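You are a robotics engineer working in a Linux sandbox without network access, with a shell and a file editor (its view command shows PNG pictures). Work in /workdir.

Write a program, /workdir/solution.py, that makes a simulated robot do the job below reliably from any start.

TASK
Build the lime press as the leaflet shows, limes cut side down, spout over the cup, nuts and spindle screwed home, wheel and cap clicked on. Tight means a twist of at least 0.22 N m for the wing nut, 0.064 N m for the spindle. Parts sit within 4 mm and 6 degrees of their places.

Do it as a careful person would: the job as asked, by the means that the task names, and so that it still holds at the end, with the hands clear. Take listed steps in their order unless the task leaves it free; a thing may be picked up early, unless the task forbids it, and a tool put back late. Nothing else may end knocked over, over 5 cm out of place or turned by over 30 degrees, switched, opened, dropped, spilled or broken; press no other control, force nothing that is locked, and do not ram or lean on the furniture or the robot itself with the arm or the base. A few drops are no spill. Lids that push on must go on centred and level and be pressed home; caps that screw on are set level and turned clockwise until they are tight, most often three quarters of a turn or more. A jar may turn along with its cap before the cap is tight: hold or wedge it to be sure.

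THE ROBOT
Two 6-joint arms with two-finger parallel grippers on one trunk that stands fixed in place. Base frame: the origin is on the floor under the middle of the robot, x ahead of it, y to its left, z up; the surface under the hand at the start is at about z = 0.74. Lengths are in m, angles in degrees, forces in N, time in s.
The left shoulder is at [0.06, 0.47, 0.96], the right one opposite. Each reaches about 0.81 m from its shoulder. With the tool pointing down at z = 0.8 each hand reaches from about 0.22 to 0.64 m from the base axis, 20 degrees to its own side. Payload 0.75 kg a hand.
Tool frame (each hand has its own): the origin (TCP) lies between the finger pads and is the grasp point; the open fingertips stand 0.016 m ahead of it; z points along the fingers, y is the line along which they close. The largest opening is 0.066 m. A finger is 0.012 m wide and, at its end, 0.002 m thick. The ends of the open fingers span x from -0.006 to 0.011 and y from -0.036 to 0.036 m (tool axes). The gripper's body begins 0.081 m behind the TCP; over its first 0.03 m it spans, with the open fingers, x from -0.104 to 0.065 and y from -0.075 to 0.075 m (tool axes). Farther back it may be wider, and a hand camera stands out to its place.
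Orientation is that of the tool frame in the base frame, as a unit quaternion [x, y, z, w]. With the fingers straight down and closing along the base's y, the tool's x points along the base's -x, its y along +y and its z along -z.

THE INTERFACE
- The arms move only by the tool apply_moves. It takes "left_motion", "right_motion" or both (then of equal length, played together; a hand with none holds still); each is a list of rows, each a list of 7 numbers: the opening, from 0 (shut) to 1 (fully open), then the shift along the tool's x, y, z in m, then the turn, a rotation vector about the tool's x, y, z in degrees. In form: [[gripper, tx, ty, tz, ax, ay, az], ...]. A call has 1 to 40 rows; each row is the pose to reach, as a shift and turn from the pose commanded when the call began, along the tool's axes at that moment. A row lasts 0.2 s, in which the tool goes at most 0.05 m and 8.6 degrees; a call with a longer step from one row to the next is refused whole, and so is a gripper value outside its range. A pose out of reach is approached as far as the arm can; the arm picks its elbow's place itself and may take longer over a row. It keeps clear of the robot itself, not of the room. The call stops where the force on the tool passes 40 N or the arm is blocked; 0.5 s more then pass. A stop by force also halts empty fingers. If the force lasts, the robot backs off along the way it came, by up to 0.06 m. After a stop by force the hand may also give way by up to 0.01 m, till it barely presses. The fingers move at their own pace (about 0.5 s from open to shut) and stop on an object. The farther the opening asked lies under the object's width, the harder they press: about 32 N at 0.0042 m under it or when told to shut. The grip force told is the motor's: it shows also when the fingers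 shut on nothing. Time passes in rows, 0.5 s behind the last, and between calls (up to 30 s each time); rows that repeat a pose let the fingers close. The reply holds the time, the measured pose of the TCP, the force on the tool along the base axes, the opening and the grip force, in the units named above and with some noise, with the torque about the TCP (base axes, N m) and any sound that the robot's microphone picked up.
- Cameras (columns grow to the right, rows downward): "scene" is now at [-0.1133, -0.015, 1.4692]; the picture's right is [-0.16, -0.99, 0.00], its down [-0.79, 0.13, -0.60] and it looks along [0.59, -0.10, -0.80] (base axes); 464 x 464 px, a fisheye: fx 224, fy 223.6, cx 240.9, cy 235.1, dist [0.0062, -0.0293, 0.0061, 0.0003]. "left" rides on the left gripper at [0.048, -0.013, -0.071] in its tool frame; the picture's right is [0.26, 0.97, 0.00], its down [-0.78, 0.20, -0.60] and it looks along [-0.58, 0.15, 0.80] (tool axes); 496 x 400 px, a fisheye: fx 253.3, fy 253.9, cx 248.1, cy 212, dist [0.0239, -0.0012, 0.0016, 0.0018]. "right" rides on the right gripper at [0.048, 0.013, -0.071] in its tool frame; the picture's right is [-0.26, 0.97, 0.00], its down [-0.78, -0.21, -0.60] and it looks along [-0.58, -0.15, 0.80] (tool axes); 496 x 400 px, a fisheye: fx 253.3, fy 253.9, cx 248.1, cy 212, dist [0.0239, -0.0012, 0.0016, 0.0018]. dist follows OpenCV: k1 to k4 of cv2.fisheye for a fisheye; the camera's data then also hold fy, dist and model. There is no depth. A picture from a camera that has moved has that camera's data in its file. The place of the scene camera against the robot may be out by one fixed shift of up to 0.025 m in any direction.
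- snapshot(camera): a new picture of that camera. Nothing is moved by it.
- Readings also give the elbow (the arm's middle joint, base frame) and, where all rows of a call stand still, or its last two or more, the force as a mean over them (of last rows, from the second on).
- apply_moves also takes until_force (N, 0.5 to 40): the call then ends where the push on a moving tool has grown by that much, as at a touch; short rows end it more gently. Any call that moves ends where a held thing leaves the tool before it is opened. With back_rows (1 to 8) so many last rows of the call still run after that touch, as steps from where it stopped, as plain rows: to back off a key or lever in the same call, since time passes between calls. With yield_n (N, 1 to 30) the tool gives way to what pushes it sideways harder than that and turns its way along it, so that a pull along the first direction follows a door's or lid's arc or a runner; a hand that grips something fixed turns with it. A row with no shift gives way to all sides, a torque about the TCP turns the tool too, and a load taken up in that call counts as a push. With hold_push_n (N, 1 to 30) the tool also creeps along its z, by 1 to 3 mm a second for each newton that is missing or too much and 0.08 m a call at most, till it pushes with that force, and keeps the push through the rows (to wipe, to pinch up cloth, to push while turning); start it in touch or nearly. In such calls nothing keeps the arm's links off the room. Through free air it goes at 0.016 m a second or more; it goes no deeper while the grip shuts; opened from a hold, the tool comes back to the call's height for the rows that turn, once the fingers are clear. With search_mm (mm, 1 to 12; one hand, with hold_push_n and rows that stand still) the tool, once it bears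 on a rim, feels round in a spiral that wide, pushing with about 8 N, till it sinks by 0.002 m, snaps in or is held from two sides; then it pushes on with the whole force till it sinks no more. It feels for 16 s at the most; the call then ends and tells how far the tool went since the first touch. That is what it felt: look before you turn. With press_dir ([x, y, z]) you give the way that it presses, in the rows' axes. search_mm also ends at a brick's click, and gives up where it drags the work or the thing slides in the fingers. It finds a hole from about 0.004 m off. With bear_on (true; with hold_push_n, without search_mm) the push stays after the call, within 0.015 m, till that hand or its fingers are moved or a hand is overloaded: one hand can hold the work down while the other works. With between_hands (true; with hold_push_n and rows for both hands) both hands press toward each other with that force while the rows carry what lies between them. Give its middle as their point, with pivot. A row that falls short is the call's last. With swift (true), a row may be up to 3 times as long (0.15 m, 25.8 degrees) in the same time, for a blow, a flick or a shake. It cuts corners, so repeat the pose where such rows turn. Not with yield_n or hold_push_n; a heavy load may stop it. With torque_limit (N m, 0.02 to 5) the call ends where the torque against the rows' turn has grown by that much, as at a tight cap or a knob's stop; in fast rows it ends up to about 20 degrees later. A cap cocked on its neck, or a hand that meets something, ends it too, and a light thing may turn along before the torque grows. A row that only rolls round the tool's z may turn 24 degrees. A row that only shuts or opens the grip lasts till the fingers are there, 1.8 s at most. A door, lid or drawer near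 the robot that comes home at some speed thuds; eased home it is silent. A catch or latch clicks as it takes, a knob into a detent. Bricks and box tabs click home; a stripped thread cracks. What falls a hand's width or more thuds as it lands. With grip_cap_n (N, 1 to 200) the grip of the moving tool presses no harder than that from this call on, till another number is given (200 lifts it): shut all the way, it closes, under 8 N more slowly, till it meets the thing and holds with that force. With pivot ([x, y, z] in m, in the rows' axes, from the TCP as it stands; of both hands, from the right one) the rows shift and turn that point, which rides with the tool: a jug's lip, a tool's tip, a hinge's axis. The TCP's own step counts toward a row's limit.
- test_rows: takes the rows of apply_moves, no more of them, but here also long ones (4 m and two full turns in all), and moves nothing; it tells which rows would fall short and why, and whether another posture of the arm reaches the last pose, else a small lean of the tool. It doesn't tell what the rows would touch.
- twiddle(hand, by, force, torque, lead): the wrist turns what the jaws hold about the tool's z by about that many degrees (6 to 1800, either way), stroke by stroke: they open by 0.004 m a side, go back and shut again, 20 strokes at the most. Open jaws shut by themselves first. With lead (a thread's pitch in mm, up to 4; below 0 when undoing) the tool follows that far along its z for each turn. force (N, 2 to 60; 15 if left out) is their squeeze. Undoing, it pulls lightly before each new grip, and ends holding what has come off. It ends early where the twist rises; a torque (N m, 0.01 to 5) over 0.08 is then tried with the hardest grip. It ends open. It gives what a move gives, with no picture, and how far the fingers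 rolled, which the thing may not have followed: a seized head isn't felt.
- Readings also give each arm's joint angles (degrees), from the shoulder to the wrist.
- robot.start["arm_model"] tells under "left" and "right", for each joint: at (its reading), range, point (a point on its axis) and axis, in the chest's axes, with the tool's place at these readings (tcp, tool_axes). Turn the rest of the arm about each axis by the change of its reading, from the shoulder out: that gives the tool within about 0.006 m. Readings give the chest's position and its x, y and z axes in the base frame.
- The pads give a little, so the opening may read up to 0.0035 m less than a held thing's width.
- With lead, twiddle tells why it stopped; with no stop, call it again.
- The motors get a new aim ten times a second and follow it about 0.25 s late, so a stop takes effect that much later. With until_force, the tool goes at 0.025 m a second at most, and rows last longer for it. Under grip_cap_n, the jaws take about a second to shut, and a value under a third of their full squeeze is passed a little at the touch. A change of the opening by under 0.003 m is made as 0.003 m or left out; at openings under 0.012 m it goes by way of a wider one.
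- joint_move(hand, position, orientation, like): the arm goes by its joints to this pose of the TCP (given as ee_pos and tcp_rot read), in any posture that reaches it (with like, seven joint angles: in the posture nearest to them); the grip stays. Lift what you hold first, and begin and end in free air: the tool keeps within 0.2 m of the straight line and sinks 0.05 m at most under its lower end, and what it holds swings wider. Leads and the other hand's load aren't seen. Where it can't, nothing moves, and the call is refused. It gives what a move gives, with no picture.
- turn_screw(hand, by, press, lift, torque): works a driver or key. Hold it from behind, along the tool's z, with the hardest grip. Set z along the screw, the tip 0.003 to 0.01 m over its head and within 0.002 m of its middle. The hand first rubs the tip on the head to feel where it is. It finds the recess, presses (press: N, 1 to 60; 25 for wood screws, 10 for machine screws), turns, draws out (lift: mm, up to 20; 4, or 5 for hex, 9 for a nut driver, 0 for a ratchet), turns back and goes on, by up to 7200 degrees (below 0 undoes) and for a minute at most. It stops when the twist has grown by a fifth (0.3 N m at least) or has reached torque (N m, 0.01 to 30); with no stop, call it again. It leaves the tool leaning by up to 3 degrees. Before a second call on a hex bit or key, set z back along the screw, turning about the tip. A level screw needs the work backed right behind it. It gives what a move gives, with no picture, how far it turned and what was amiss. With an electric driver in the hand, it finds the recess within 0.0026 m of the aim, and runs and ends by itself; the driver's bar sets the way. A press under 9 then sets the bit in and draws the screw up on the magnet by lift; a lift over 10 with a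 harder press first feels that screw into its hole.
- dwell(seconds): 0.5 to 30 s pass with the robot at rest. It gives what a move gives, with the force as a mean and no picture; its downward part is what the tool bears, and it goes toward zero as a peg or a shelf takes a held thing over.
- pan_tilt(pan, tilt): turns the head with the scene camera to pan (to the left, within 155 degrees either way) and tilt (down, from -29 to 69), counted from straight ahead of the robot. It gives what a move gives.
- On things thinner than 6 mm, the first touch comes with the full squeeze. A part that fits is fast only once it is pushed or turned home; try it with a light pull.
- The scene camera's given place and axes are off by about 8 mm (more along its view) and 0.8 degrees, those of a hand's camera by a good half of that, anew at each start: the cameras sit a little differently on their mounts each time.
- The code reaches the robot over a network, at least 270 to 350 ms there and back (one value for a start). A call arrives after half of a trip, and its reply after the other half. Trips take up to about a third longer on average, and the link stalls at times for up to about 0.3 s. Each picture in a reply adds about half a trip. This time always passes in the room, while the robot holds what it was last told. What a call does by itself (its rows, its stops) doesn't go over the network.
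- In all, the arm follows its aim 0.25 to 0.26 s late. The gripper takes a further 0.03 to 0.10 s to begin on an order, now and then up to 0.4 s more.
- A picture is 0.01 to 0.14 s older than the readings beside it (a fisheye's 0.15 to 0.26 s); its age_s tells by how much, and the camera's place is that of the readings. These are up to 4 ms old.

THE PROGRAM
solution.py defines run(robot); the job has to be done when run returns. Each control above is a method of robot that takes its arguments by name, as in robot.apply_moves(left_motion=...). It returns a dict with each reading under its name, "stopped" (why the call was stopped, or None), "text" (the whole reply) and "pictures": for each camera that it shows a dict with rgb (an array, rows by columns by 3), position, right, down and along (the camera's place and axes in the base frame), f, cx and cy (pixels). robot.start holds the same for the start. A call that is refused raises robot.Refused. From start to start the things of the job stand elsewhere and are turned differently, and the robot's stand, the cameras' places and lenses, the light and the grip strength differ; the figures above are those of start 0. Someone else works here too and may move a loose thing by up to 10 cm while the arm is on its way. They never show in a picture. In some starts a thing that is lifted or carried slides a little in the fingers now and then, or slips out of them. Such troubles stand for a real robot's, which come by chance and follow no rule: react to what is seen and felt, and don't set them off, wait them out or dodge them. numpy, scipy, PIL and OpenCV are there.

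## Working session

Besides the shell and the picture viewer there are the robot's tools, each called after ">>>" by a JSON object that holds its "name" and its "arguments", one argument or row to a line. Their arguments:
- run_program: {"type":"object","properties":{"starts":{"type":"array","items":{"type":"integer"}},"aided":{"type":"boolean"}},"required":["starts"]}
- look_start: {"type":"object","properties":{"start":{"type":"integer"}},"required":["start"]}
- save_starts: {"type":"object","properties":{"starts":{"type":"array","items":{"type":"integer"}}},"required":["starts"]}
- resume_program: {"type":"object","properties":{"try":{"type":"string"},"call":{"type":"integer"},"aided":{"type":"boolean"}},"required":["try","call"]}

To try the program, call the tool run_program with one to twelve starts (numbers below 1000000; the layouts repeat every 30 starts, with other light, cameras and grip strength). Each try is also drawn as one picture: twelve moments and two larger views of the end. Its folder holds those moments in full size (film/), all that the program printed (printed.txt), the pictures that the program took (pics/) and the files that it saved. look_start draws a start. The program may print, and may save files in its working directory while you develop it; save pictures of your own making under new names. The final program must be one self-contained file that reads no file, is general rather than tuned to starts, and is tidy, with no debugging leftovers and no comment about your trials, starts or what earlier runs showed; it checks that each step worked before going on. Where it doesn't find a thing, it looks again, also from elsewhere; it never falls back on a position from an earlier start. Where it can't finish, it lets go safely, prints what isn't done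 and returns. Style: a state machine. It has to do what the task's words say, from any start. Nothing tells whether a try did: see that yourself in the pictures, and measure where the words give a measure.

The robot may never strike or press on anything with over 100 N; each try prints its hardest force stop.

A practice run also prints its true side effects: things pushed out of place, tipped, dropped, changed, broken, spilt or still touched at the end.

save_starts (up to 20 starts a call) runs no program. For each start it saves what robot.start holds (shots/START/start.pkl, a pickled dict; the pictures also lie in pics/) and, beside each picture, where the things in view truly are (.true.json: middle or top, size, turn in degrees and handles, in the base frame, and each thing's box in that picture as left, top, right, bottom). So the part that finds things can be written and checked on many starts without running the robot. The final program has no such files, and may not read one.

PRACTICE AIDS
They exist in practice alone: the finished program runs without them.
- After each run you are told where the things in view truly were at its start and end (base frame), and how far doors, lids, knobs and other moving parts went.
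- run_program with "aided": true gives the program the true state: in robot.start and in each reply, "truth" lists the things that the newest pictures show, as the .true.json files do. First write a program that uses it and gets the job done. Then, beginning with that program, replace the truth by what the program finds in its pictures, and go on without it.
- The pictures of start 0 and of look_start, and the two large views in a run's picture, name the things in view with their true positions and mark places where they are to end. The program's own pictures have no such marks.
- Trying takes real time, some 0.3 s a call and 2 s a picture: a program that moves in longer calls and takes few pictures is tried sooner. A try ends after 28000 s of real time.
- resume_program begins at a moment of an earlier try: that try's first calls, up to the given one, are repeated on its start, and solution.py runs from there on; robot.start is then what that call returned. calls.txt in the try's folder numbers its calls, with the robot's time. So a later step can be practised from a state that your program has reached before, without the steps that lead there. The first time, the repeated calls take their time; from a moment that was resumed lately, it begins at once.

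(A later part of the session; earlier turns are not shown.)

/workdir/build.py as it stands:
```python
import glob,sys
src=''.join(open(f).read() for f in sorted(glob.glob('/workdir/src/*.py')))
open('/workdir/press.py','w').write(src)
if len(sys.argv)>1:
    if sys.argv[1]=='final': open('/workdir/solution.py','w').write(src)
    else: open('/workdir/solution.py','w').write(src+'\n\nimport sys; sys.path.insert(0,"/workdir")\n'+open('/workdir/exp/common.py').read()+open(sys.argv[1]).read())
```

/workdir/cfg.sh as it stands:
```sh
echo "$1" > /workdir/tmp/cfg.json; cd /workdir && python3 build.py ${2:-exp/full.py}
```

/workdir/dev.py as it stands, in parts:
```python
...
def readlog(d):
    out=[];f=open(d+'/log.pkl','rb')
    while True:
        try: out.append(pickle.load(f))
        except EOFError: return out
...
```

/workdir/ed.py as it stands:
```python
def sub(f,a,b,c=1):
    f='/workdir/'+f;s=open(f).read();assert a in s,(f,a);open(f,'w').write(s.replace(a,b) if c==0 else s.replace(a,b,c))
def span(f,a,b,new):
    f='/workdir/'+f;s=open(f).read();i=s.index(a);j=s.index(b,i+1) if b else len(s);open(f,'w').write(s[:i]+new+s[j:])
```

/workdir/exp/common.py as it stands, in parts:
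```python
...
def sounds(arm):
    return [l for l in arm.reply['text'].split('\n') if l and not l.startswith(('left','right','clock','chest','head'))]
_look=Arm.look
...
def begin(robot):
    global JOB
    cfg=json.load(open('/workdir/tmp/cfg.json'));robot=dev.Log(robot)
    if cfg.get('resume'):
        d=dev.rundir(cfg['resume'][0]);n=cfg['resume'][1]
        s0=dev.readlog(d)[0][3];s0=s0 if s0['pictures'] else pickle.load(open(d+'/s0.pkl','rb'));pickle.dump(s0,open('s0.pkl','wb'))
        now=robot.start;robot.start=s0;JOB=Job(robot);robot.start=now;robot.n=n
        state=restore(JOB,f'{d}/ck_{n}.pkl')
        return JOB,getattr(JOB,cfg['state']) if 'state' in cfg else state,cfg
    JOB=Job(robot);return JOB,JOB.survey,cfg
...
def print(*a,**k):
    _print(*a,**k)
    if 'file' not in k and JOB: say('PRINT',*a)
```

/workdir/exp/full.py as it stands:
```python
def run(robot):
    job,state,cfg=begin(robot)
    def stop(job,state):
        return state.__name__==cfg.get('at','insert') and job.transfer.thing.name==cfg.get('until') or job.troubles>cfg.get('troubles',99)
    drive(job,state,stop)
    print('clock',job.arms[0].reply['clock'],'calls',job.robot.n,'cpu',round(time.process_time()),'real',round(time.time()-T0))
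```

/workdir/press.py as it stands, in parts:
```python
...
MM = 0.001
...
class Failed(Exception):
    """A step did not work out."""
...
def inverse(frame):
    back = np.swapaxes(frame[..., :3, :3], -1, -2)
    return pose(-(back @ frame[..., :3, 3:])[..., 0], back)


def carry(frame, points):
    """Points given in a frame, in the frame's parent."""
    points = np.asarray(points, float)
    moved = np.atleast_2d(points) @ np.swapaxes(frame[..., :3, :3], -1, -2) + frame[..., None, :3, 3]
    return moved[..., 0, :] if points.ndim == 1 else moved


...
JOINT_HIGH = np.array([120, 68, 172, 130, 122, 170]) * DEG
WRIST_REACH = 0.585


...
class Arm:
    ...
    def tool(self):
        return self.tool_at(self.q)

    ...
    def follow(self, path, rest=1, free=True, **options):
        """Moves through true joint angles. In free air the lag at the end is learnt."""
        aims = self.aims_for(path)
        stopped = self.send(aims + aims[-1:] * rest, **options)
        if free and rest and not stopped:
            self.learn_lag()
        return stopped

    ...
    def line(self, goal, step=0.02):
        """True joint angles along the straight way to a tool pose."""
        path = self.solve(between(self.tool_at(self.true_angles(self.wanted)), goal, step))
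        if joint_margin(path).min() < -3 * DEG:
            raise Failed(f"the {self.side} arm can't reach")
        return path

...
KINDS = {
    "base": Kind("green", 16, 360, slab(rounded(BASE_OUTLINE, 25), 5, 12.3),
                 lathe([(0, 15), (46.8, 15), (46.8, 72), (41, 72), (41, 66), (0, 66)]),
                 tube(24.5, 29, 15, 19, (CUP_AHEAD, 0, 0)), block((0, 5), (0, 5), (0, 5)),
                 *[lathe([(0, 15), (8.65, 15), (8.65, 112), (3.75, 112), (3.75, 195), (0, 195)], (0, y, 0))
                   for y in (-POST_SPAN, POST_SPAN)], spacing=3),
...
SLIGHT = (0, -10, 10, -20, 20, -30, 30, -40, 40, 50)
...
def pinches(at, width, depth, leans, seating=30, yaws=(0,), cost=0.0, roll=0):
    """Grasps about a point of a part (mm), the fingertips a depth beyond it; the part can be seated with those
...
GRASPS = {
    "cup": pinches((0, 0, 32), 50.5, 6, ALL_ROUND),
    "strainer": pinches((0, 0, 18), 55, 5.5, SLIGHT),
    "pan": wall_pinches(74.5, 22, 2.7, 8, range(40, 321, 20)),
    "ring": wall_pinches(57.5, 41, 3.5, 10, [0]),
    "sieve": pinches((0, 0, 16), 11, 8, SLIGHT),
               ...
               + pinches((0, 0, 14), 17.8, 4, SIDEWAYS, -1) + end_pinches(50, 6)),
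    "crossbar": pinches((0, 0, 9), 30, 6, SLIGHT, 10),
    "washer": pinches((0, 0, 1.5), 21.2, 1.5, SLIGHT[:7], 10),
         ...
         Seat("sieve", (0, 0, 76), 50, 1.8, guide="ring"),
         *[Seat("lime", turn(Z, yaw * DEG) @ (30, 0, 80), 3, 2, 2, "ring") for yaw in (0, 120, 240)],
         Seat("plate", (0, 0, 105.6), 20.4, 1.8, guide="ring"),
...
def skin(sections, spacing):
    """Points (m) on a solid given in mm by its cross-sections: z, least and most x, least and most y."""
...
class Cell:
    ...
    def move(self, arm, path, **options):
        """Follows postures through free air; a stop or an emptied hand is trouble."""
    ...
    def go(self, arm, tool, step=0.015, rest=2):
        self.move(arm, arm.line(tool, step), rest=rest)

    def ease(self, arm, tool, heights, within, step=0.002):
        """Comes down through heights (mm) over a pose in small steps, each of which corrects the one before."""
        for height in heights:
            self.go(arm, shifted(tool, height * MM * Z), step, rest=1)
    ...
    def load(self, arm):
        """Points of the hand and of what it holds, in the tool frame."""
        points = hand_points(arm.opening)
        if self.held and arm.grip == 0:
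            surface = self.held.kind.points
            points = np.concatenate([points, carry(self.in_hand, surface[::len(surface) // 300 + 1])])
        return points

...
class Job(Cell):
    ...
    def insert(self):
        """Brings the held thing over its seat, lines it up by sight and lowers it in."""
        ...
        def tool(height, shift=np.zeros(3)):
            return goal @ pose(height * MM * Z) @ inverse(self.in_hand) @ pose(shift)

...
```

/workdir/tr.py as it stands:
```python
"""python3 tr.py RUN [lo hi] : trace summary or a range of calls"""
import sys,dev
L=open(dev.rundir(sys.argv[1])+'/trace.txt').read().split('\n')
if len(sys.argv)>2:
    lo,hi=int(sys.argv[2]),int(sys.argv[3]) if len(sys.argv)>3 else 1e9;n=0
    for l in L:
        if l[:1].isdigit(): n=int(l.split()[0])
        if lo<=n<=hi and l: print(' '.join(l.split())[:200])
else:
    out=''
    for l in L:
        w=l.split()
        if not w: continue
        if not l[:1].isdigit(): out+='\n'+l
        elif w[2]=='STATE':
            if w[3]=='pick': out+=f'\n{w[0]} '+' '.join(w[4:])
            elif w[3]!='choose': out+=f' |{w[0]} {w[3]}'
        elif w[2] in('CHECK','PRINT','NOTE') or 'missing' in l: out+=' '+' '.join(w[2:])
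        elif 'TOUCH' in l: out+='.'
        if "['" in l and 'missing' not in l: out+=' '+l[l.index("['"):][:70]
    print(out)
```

```bash
cd /workdir && python3 - <<'E'
from ed import *
span('exp/common.py',"        s0=dev.readlog(d)","        now=robot.start","        s0=pickle.load(open('/workdir/shots/0/start.pkl','rb'))\n")
E
bash cfg.sh '{"resume":["022",235],"state":"choose","until":"nut","troubles":4}'
```

```text
(no output)
```

>>> {"name": "resume_program", "arguments": {
  "try": "022_start0",
  "call": 235
}}

```text
start 0: the program ran to its end; ended at 1169 s after 343 calls; force stops 4, the hardest at 47 N; side effects: sp bar is still touched; picture: runs/024_start0/film.png
truly, at the start (base frame, m): screw press base middle [0.397, 0.083, 0.837], turned -88.0 degrees; juice cup middle [0.22, -0.076, 0.76], turned 32.0 degrees; pip strainer middle [0.262, 0.252, 0.751], turned -103.0 degrees; juice pan middle [0.433, 0.302, 0.754], turned -85.0 degrees; slotted press ring middle [0.464, 0.468, 0.765], turned 86.0 degrees; brass sieve middle [0.311, 0.543, 0.752], turned -69.0 degrees; lime half middle [0.226, 0.108, 0.753], turned 24.0 degrees; lime half middle [0.223, -0.21, 0.761], turned 65.0 degrees; lime half middle [0.446, -0.39, 0.753], turned 23.0 degrees; press plate middle [0.237, 0.391, 0.759], turned -97.0 degrees; crossbar middle [0.365, -0.211, 0.75], turned -90.0 degrees; brass sleeve middle [0.54, 0.011, 0.765], turned 100.0 degrees; washer middle [0.447, -0.22, 0.757], turned -90.0 degrees; brass sleeve middle [0.316, -0.175, 0.765], turned 30.0 degrees; washer middle [0.447, -0.26, 0.757], turned -90.0 degrees; wing nut middle [0.369, -0.455, 0.748], turned -150.0 degrees
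truly, at the end (base frame, m): screw press base middle [0.426, 0.213, 0.837], turned -123.0 degrees; juice cup middle [0.368, 0.251, 0.774], turned -6.0 degrees; pip strainer middle [0.369, 0.252, 0.794], turned -91.0 degrees; juice pan middle [0.449, 0.199, 0.82], turned -123.0 degrees; slotted press ring middle [0.462, 0.191, 0.841], turned 2.0 degrees; brass sieve middle [0.46, 0.19, 0.828], turned -162.0 degrees; lime half middle [0.434, 0.207, 0.833], turned 26.0 degrees; press plate middle [0.463, 0.19, 0.865], turned -99.0 degrees; crossbar middle [0.377, -0.201, 0.75], turned -90.0 degrees; brass sleeve middle [0.513, 0.27, 0.877], turned 127.0 degrees; washer middle [0.447, -0.22, 0.757], turned -90.0 degrees; brass sleeve middle [0.41, 0.111, 0.877], turned 22.0 degrees; washer middle [0.447, -0.26, 0.757], turned -90.0 degrees; wing nut middle [0.369, -0.455, 0.748], turned -150.0 degrees; wing nut middle [0.503, -0.251, 0.756], turned -127.0 degrees; spindle middle [0.646, -0.313, 0.753], turned -89.0 degrees
insert: the lime doesn't go in
pick: the right arm was stopped: stopped in row 4 (right hand): the force on the tool passed its limit at 40 N (the readings are from after the stop); the commanded pose is now the measured one
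pick: the right arm was stopped: stopped in row 5 (right hand): the force on the tool passed its limit at 47 N (the readings are from after the stop); the commanded pose is now the measured one
pick: the right arm was stopped: stopped in row 4 (right hand): the force on the tool passed its limit at 42 N (the readings are from after the stop); the commanded pose is now the measured one
pick: the right arm was stopped: stopped in row 10 (right hand): the force on the tool passed its limit at 40 N (the readings are from after the stop); the commanded pose is now the measured one
clock 1092.3 calls 578 cpu 38 real 610
```

```bash
cd /workdir; python3 tr.py 024
```

```text
235 left lime seat w44 lean25. |244 insert. |253 check CHECK lime [0.1 1.1 1.7] [ 0. 0. -0.] True
257 right lime stage w44 lean12. |267 put_down.
274 left lime seat w44 lean25. |285 insert. |295 check CHECK lime [-1.4 -2.5 -1.2] [-0. 0. 0.] True
299 right lime stage w44 lean0. |309 put_down.
316 left lime seat w44 lean25. |326 insert............ PRINT insert: the lime doesn't go in |394 recover |395 put_down.
402 left lime seat w44 lean25. |411 insert. |421 check CHECK lime [-1.2 1.3 -0.2] [-0.4 0.3 0. ] True
425 left plate seat w23 lean10. |434 insert.. |444 check CHECK plate [ 1.8 -0. 0.8] [ 0.3 -0.1 -0. ] True
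448 right sleeve stage w18 lean40. |458 put_down.
465 left sleeve seat w18 lean0. |476 insert.. |487 check CHECK sleeve [-0.8 0.3 0. ] [0.2 0.1 0. ] True
491 right sleeve stage w18 lean0. |501 put_down.
508 left sleeve seat w18 lean0. |518 insert.. |528 check CHECK sleeve [-0.1 -0.1 -0.1] [ 0.1 0.1 -0. ] True
532 right crossbar stage w30 lean0 ['stops so far: 1, the hardest at 40 N', 'stopped in row 4 (right hand PRINT pick: the right arm was stopped: stopped in row 4 (right hand): the force on the tool passed its limit at 40 N (the readings are from after the stop); the commanded pose is now the measured one |543 recover ['stops so far: 1, the hardest at 40 N']
544 right crossbar stage w30 lean10 ['stops so far: 1, the hardest at 40 N'] ['stops so far: 1, the hardest at 40 N'] ['stops so far: 1, the hardest at 40 N'] ['stops so far: 1, the hardest at 40 N'] ['stops so far: 1, the hardest at 40 N'] ['stops so far: 1, the hardest at 40 N'] ['stops so far: 1, the hardest at 40 N'] ['stops so far: 1, the hardest at 40 N']. ['stops so far: 2, the hardest at 47 N', 'stopped in row 5 (right hand PRINT pick: the right arm was stopped: stopped in row 5 (right hand): the force on the tool passed its limit at 47 N (the readings are from after the stop); the commanded pose is now the measured one |555 recover ['stops so far: 2, the hardest at 47 N']
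556 right crossbar stage w30 lean10 ['stops so far: 2, the hardest at 47 N'] ['stops so far: 2, the hardest at 47 N'] ['stops so far: 2, the hardest at 47 N'] ['stops so far: 2, the hardest at 47 N'] ['stops so far: 2, the hardest at 47 N'] ['stops so far: 2, the hardest at 47 N'] ['stops so far: 2, the hardest at 47 N'] ['stops so far: 3, the hardest at 47 N', 'stopped in row 4 (right hand PRINT pick: the right arm was stopped: stopped in row 4 (right hand): the force on the tool passed its limit at 42 N (the readings are from after the stop); the commanded pose is now the measured one |566 recover ['stops so far: 3, the hardest at 47 N']
567 right crossbar stage w30 lean20 ['stops so far: 3, the hardest at 47 N'] ['stops so far: 3, the hardest at 47 N'] ['stops so far: 3, the hardest at 47 N'] ['stops so far: 3, the hardest at 47 N'] ['stops so far: 3, the hardest at 47 N'] ['stops so far: 3, the hardest at 47 N'] ['stops so far: 3, the hardest at 47 N'] ['stops so far: 3, the hardest at 47 N']. ['stops so far: 4, the hardest at 47 N', 'stopped in row 10 (right han PRINT pick: the right arm was stopped: stopped in row 10 (right hand): the force on the tool passed its limit at 40 N (the readings are from after the stop); the commanded pose is now the measured one PRINT clock 1092.3 calls 578 cpu 38 real 610
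```

```bash
cd /workdir && sed -i "s/'chest','head'))/'chest','head','stops so'))/" exp/common.py && sed -i "s/        if lo<=n<=hi and l: print/        l=l.split(\"['stops so\")[0]\n        if lo<=n<=hi and l: print/" tr.py && python3 tr.py 024 532 556; python3 tr.py 024 326 342; python3 fitview.py 024 534,536,546 crossbar 0.26
```

```text
532 1087s/552 fit base [530, 532] 0.48 [-0.2 -0.1 -0. ] [ 0.1 -0. -0. ] 0.1s
532 1087s/552 fit sleeve [530, 532] 0.47 [ 0.1 -0.2 0.1] [-0.1 0.1 0. ] 0.1s
532 1087s/552 CHECK sleeve [-0.1 -0.1 -0.1] [ 0.1 0.1 -0. ] True
532 1087s/552 STATE choose
532 1087s/553 STATE pick right crossbar stage w30 lean0
533 1092s/555 l 15 [ 300. 400. 1030.] err [ 1.7 -1.8 -0.2] [ 0.3 -0.8 -0. ] F [ 5.4 -2.6 2.4] op66.0
534 1097s/558 r 18 [ 371.1 -238.2 800.2] err [ 0.9 -1.2 -2. ] [-0. 0.1 0.2] F [0.2 0.3 3.2] op65.6
535 1097s/558 fit crossbar [535] 0.62 [ 0.8 -0.3 0. ] [0.2 1. 0. ] 0.1s
536 1100s/560 r 3 [ 370.4 -208.5 785.2] err [1.3 1.2 0.1] [ 0.1 0.1 -0.1] F [-4.4 -4.2 3. ] op43.5
537 1100s/560 fit crossbar [535, 537] 0.60 [ 0.1 -0.2 0.1] [-0. -0. -0.] 0.1s
538 1102s/562 r 2 [ 370.6 -208.6 781. ] err [ 0.7 -1. -0.5] [-0.1 -0. 0.3] F [-5.4 -3.5 1.9] op43.5
539 1104s/563 r 5 [ 370.6 -208.6 762.3] err [-2.6 1.3 -9.3] [-0.4 -0.4 0.3] F [-12.3 -9.3 26.3] op44.5
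540 1106s/564 r 3 [ 370.6 -208.6 762.3] err [-2.6 1.2 -9.3] [-0.5 -0.6 0.4] F [-4.3 -2.9 31.6] op44.5
541 1107s/566 r 3 [ 370.6 -208.6 762.3] err [-2.6 1.3 -9.3] [-0.5 -0.7 0.4] F [-7.3 -7.1 33.6] op44.5
542 1109s/567 r 3 [ 370.6 -208.6 762.3] err [-2.7 1.3 -9.3] [-0.5 -0.8 0.4] F [-8.8 -7.5 36.4] op44.5
543 1110s/569 r 3 [ 370.6 -208.6 762.3] err [-2.5 1.2 -9.5] [-0.7 -0.4 0.4] F [-1.1 -0.5 5.9] op43.9 stopped in row 4 (right hand): the force on the tool passed its limit at 40 N (the readings are fro
543 1110s/569 PRINT pick: the right arm was stopped: stopped in row 4 (right hand): the force on the tool passed its limit at 40 N (the readings are from after the stop); the commanded pose is now the
543 1110s/569 STATE recover right crossbar stage w30 lean0
544 1112s/570 r 4 [ 373.1 -207.4 801.8] err [ 0.3 -0.4 2.1] [0.1 0.1 0. ] F [-0.4 -0.9 -5.3] op43.5
544 1112s/570 STATE choose
544 1112s/570 STATE pick right crossbar stage w30 lean10
545 1115s/571 r 3 [ 368.6 -238.6 799.7] err [-0.3 0.8 0.3] [-0.1 0.1 -0.2] F [ 5.5 4.9 -3.3] op65.6
546 1115s/572 fit crossbar [546] 0.64 [-1.4 1.5 0.5] [ 0. -0. -0.] 0.1s
547 1117s/573 r 3 [ 370.3 -207.1 784.7] err [ 2.6 -2.5 3.3] [ 0.2 0.4 -0.2] F [-4.5 -4.2 2.6] op43.5
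548 1117s/574 fit crossbar [546, 548] 0.63 [-0.1 -0.1 0. ] [ 0. -0. 0.] 0.1s
549 1119s/574 r 1 [ 370.4 -207.2 780.5] err [ 1.4 -0.1 1.9] [ 0.3 0.1 -0.1] F [-3.1 -4.7 3. ] op43.5
550 1121s/576 r 5 [ 370.4 -207.2 762.4] err [-2.5 1.3 -9.8] [-0.2 -0.7 -0. ] F [-7.8 -4.8 32.1] op44.5
551 1122s/577 r 3 [ 370.4 -207.2 762.4] err [-6.4 4.4 -9.5] [-0.6 -1. -0.1] F [-10.7 -8.3 26.6] op44.2
552 1124s/579 r 4 [ 370.4 -207.2 762.4] err [-6.4 4.2 -9.5] [-1. -1.2 -0. ] F [-5.6 -3. 32.6] op44.2
553 1126s/580 r 4 [ 370.4 -207.2 762.4] err [-6.5 4. -9.6] [-1.1 -1.2 -0. ] F [-5.8 -2.6 32.8] op44.2
554 1128s/582 r 4 [ 370.4 -207.2 762.4] err [-6.2 4. -9.6] [-0.9 -1.3 -0.1] F [-4.3 -3.7 31.6] op43.9
555 1130s/583 r 8 TOUCH [ 370.4 -207.2 758.4] err [ -6.8 4.3 -13.9] [-1.3 -1.4 -0. ] F [-3.2 -1.2 7.5] op43.9 stopped in row 5 (right hand): the force on the tool passed its limit at 47 N (the reading
555 1130s/583 PRINT pick: the right arm was stopped: stopped in row 5 (right hand): the force on the tool passed its limit at 47 N (the readings are from after the stop); the commanded pose is now the
555 1130s/583 STATE recover right crossbar stage w30 lean10
556 1131s/584 r 4 [ 374.7 -202.9 803.2] err [0.6 0.2 1. ] [ 0.2 0.2 -0.1] F [ 1.4 0.1 -6. ] op43.5
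556 1131s/584 STATE choose
556 1131s/585 STATE pick right crossbar stage w30 lean10
326 677s/154 l 4 [271.4 -45.4 786.6] err [ 4.6 -1.8 3.6] [0.2 0.6 0. ] F [ 1.6 -3.7 -5.8] op39.4
326 677s/154 STATE insert left lime seat w44 lean25
328 687s/163 l 38 [469.2 197. 872.1] err [2.4 0.9 3.4] [ 0.3 0.5 -0.1] F [-1.3 0.4 2.2] op39.4
329 687s/164 fit HELD lime [329] 0.34 [-0.5 0.5 0.4] [-0. -0. 0.] 0.0s
329 687s/164 fit base [329] 0.41 [ 0.8 -0.6 0.9] [0. 0.1 0. ] 0.0s
329 687s/164 fit ring [329] 0.34 [-0.9 0.3 -0.3] [ 0.1 -0. -0. ] 0.0s
330 690s/167 l 4 [490.2 206.5 852. ] err [-0.4 -0.6 -0.7] [0.2 0.2 0.1] F [-6.4 4.7 1.2] op39.1
331 690s/168 fit HELD lime [331] 0.38 [-2.9 0.2 2.4] [0. 0. 0.] 0.1s
331 690s/168 fit base [329, 331] 0.43 [0.1 0.1 0. ] [ 0. -0. -0.] 0.1s
331 690s/168 fit ring [329, 331] 0.51 [-0.3 0.4 -1. ] [-0.1 -0.1 0.1] 0.1s
332 692s/170 l 3 [486.9 205.6 849.3] err [-1.8 -1.1 -1.1] [ 0.1 0.1 -0. ] F [ 3. -1.3 2.8] op39.1
333 694s/173 l 3 [486.9 205.6 846.3] err [-0.2 0. 1.1] [ 0.1 0.1 -0. ] F [ 1.3 -0.8 2.5] op39.1
334 695s/175 l 2 TOUCH [486.9 205.6 841.8] err [-2.2 -0.6 -2.1] [ 0.4 -0.1 -0.1] F [ 1.3 -1.9 6.4] op39.1
335 697s/178 l 2 [486.9 205.7 852.8] err [ 0.3 -0.7 0.9] [-0.1 0.2 -0.1] F [ 0.5 0.1 -6.3] op39.1
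336 697s/180 fit HELD lime [336] 0.36 [-0.1 -0. 0.1] [-0. 0. 0.] 0.1s
336 697s/180 fit base [329, 336] 0.47 [-0.1 -0.1 -0.2] [-0. -0. 0.] 0.1s
336 697s/180 fit ring [329, 336] 0.53 [0. 0.1 0.3] [-0.1 -0.1 0. ] 0.1s
337 699s/182 l 2 [486.8 205.7 849.6] err [-1.1 0.8 -0.7] [-0.1 0. 0. ] F [ 7.8 -6.3 -2.7] op39.1
338 701s/184 l 3 [486.8 205.7 846.6] err [-0.4 1. -0.5] [-0. -0.1 0. ] F [ 2.6 -1.5 2.8] op39.1
339 702s/188 l 3 TOUCH [486.8 205.7 842.1] err [-1.5 0.1 -2. ] [ 0.1 -0.3 -0.3] F [-2. 2.3 4.8] op39.1
340 704s/190 l 2 [486.8 205.8 853.1] err [1.7 1.1 0.3] [-0. 0.2 -0.2] F [ 0.6 0.1 -6. ] op39.1
341 704s/191 fit HELD lime [341] 0.36 [ 0.3 0. -0.3] [ 0. -0. -0.] 0.1s
341 704s/191 fit base [329, 341] 0.44 [0.1 0.1 0.1] [-0. 0. -0.] 0.1s
341 704s/191 fit ring [329, 341] 0.50 [ 0. -0.1 -0.1] [-0. 0.1 0. ] 0.1s
342 706s/192 l 2 [486.5 205.5 848.9] err [ 0.4 -1.4 -2.3] [ 0.5 -0.1 -0.1] F [-2. 2.9 2.8] op39.1
```

View /workdir/tmp/a.png

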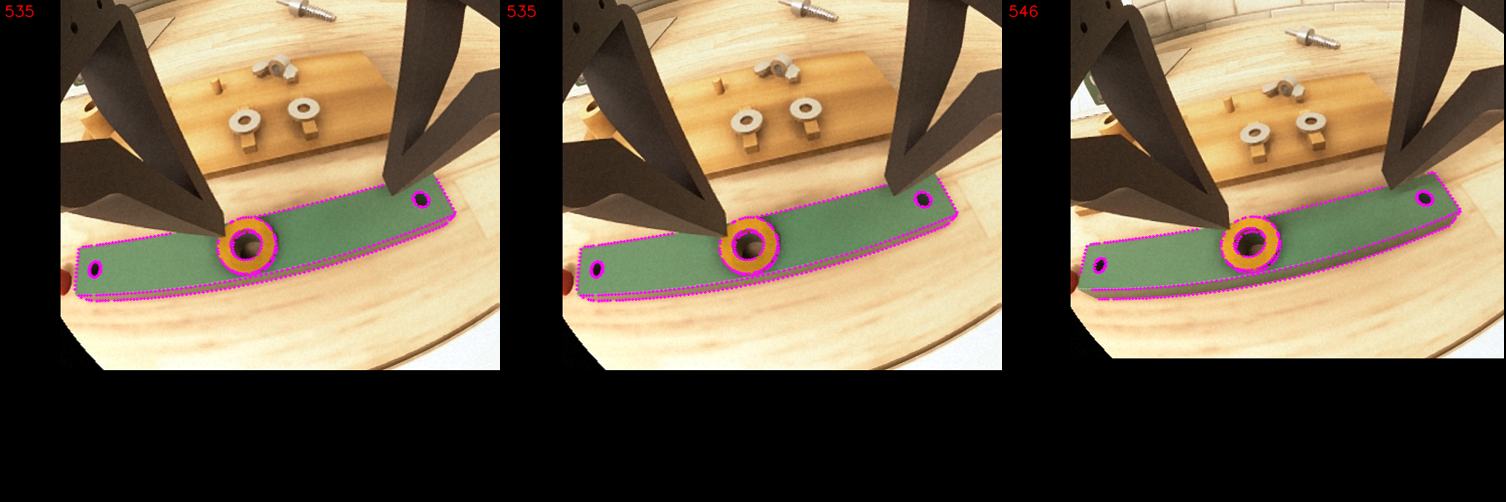

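```bash
cd /workdir && python3 - <<'E'
from ed import *
sub('src/55_grasps.py','"crossbar": pinches((0, 0, 9), 30, 6, SLIGHT, 10)','"crossbar": pinches((0, 0, 9), 30, 6, SLIGHT, 10, [90])')
sub('src/55_grasps.py','(30, 0, 80), 3, 2, 2','(30, 0, 80), 8, 2, 2')
sub('src/10_arm.py',"if free and rest and not stopped:","if free and rest and not stopped and self.force[2] < BEARING:")
sub('src/10_arm.py',"WRIST_REACH = 0.585","WRIST_REACH = 0.585\nBEARING = 9")
sub('src/70_cell.py',"""        self.move(arm, arm.line(tool, step), rest=rest)

    def ease""","""        self.move(arm, arm.line(tool, step), rest=rest)
        if arm.force[2] > 1.6 * BEARING and arm.tool[2, 3] > tool[2, 3] + 2 * MM:
            raise Failed(f"the {arm.side} hand has come down on something")

    def ease""")
E
python3 build.py exp/full.py; cat > tmp/gc.py <<'E'
import sys;sys.path.insert(0,'/workdir')
import press as P,numpy as np
from scipy.spatial import cKDTree
fine=P.skin([(16, -1.3, 9, 0, 2.3), (-36, -21, 23, 5, 25)],1.5)
for name,G in P.GRASPS.items():
    k=P.KINDS[name];pts=np.concatenate([k.points,k.edge_points]);out=[]
    for g in G:
        p=P.carry(P.inverse(g.tool),pts)*1e3
        # material between the pads (x,z inside finger outline) 
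        x0=np.interp(-p[:,2],[-16,36],[-1.3,-21]);x1=np.interp(-p[:,2],[-16,36],[9,23]);rel=np.interp(-p[:,2],[-16,36],[0,5])
        m=(p[:,2]<16)&(p[:,2]>-36)&(p[:,0]>x0)&(p[:,0]<x1)&(np.abs(p[:,1])<g.width*500+(14 if name in('pan','ring') else 200))
        w=2*(np.abs(p[m,1])-rel[m]).max() if m.any() else 0
        body=cKDTree(P.GRIPPER*1e3).query(p)[0].min()
        out.append(f'{w-g.width*1e3:.0f}'+('!' if body<10 else ''))
    print(name,' '.join(out[:45]))
E
python3 tmp/gc.py; python3 tr.py 024 465 490
```

```text
cup -1 -1 -1 -1 -1 -1 -1 -1 -1 -1 -1 -1 -1 -0 -0 0 -0 1 1
strainer -0 -0 -0 -0 -0 -0 -0 -0 -0 -0
pan 0 -0 0 -0 -0 0 0 -0 -0 -0 -0 -0 -0 0 -0 0 -0 1 0 0 0 0 0 -0 -0 -0 -0 -0 0 0 0 1 0 -0 -0 -0 -0 0 0 0 0 -0 0 -0 -0
ring 0 0 0 1 0 4 2 11 7 17 0 0 0 1 0 4 2 11 7 17
sieve -0 -0 -0 -0 -0 -0 -0 -0 -0 -1
lime 0 0 0 0 0 0 0 0
plate 0 0 0 0 0 0 0 -0 -0 -0
sleeve -0 -0 -0 -0 -0 -0 -0 -0 -0 -1 -0 -0 -0 -0 -0 -0 -0 -0 -1 -1 -0 -0 -0 -0 -0 -0 -0 -0 -1 -1 -0 -0 -0 -0 -0 -0 -0 -0 -0 -0 -0 -0 -0 -0
crossbar -0 -0 -0 -0 -0 -0 -0 -0 -0 -0!
washer -0 -0 -0 -0 -0 -0 -0
nut -0 -0 -0 -0 -0 -0 -0 -1 -1 -1 -1 -1 -1 -1 -0 -0 -0 -0 -0 -0 -0 -0 -0 -0 -0 -0 -0 6 8 19 19 -0 8 6 19 19
spindle -0 -0 -0 -0 -0 -0 -0 -0 -0 -1 -1 -1 -1 -1 -1 -0 -0 -0 -0 -1 -1 -1 -1 10 8 15 15 10 10 -1 1 -1 -1 -1 -1 -0 -0 -0 -0 -0 -0 -1 -1 -0 -0
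wheel -0 -0 -0 -0 -0 -0 -0 -0 -0 -0
cap -0 -0 -0 -0 -0 -0 -0 -0 -0 -0 -0 -1 -1 -1 -1 -1 -1 -0 -0
465 933s/426 fit sleeve [465] 0.66 [ 1.4 -1.1 0.7] [ 0.4 0. -0.3] 0.0s
465 933s/426 STATE choose
465 933s/430 STATE pick left sleeve seat w18 lean0
466 945s/436 r 30 [ 300. -400. 1030.] err [ 1.1 2.7 -1.5] [-0.3 -0.8 -0.1] F [7. 1.8 1.8] op24.8
467 951s/439 l 21 [335.4 111.7 829.6] err [-0.2 -1.6 0.8] [-0.1 -0.2 0.5] F [ 1.2 -1.3 3.9] op66.0
468 951s/440 fit sleeve [468] 0.58 [-0.8 0.7 -0.8] [ 0.3 0.4 -0. ] 0.1s
469 953s/441 l 3 [315. 90.4 814.6] err [0.1 1. 1. ] [-0.1 0.2 0.1] F [-3.2 5.2 1.4] op32.0
470 953s/442 fit sleeve [468, 470] 0.58 [ 0.5 0.2 -0.9] [ 0.1 -0. -0. ] 0.1s
471 955s/443 l 1 [315.2 90.8 812.2] err [-0.6 0.5 0.5] [-0.1 -0. -0.2] F [-5.1 6.1 1.4] op32.0
472 957s/444 l 6 [315.2 90.8 791.2] err [-1.5 0.5 -0.2] [ 0.1 0.1 -0.5] F [ 1.2 -1.4 3.4] op32.0
473 959s/445 l 1 [315.2 90.8 791.2] err [-0.1 0.6 1.7] [ 0.2 0.1 -0.2] F [ 5.9 -8.2 -3.6] op32.0
474 960s/446 l 2 TOUCH [315.2 90.8 787.2] err [ 1.1 0.7 -0.2] [-0. -0.2 0. ] F [ 2. -2.4 2.7] op32.0
475 962s/447 l open 0.0 -> 17.0 sq32 moved [ 0.4 -0.1 0.8]
476 963s/448 l 4 [314.6 92.4 811.6] err [1.1 0.5 3.5] [-0. 0.2 -0.1] F [-0.9 0. -6.4] op17.0
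476 963s/448 STATE insert left sleeve seat w18 lean0
477 969s/453 l 20 [ 489.3 258.4 1009.7] err [0.8 2.5 0.5] [ 0.2 0.2 -0.5] F [-10.5 4.1 -4.7] op17.0
478 969s/454 fit HELD sleeve [478] 0.57 [-0.3 -0.1 -0.8] [0. 0.2 0. ] 0.1s
478 969s/454 fit base [478] 0.46 [ 0.2 0. -0.2] [-0. 0.1 0.2] 0.0s
479 972s/457 l 5 [516.2 272.2 990.2] err [2.1 0.2 0.4] [ 0.2 0.1 -0.3] F [-10.5 3.7 -2.7] op17.0
480 972s/458 fit HELD sleeve [480] 0.60 [-0.4 -0.1 -0.9] [ 0.2 0. -0. ] 0.1s
480 972s/458 fit base [478, 480] 0.48 [ 0. -0.1 -0. ] [-0. 0. 0.] 0.1s
481 974s/459 l 2 [516.1 272.1 986.6] err [-0.1 0.5 0.6] [ 0. -0. 0.2] F [ 2.7 -1.3 2.8] op17.0
482 975s/460 l 2 [516.1 272.1 983.6] err [-0.4 0.8 -0. ] [-0.2 -0. 0.1] F [11.9 -4.2 1.9] op17.0
483 976s/461 l 1 [516.1 272.1 983.6] err [ 0.2 -0.3 0.5] [-0.1 0.1 0.1] F [14.2 -5.7 0.8] op17.0
484 979s/464 l 5 TOUCH [516.1 272.1 975.1] err [-0.7 -0.4 -0.3] [ 0.1 0.1 -0.1] F [0.2 0.4 2.2] op17.0
485 984s/471 l 20 TOUCH [515.9 271.8 897.1] err [-0.1 0.2 -0.7] [-0.1 -0.1 -0.3] F [0.2 0.2 4.7] op16.7
486 985s/472 l open 24.8 -> 24.8 sq0 moved [-0.3 -0.6 1.9]
487 989s/473 l 11 [ 515.8 271.3 1003.9] err [-0.2 0.2 0.6] [ 0.1 0. -0. ] F [ 0.6 -0.5 -1.4] op24.8
487 989s/473 STATE check left sleeve seat w18 lean0
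488 990s/474 l open 66.0 -> 66.0 sq0 moved [-0. 0. -0.3]
490 993s/476 l 5 [ 489.4 257.4 1008.6] err [-0.9 -0. -1.2] [-0.1 -0.1 0.2] F [12.2 -6. 2.9] op66.0
```

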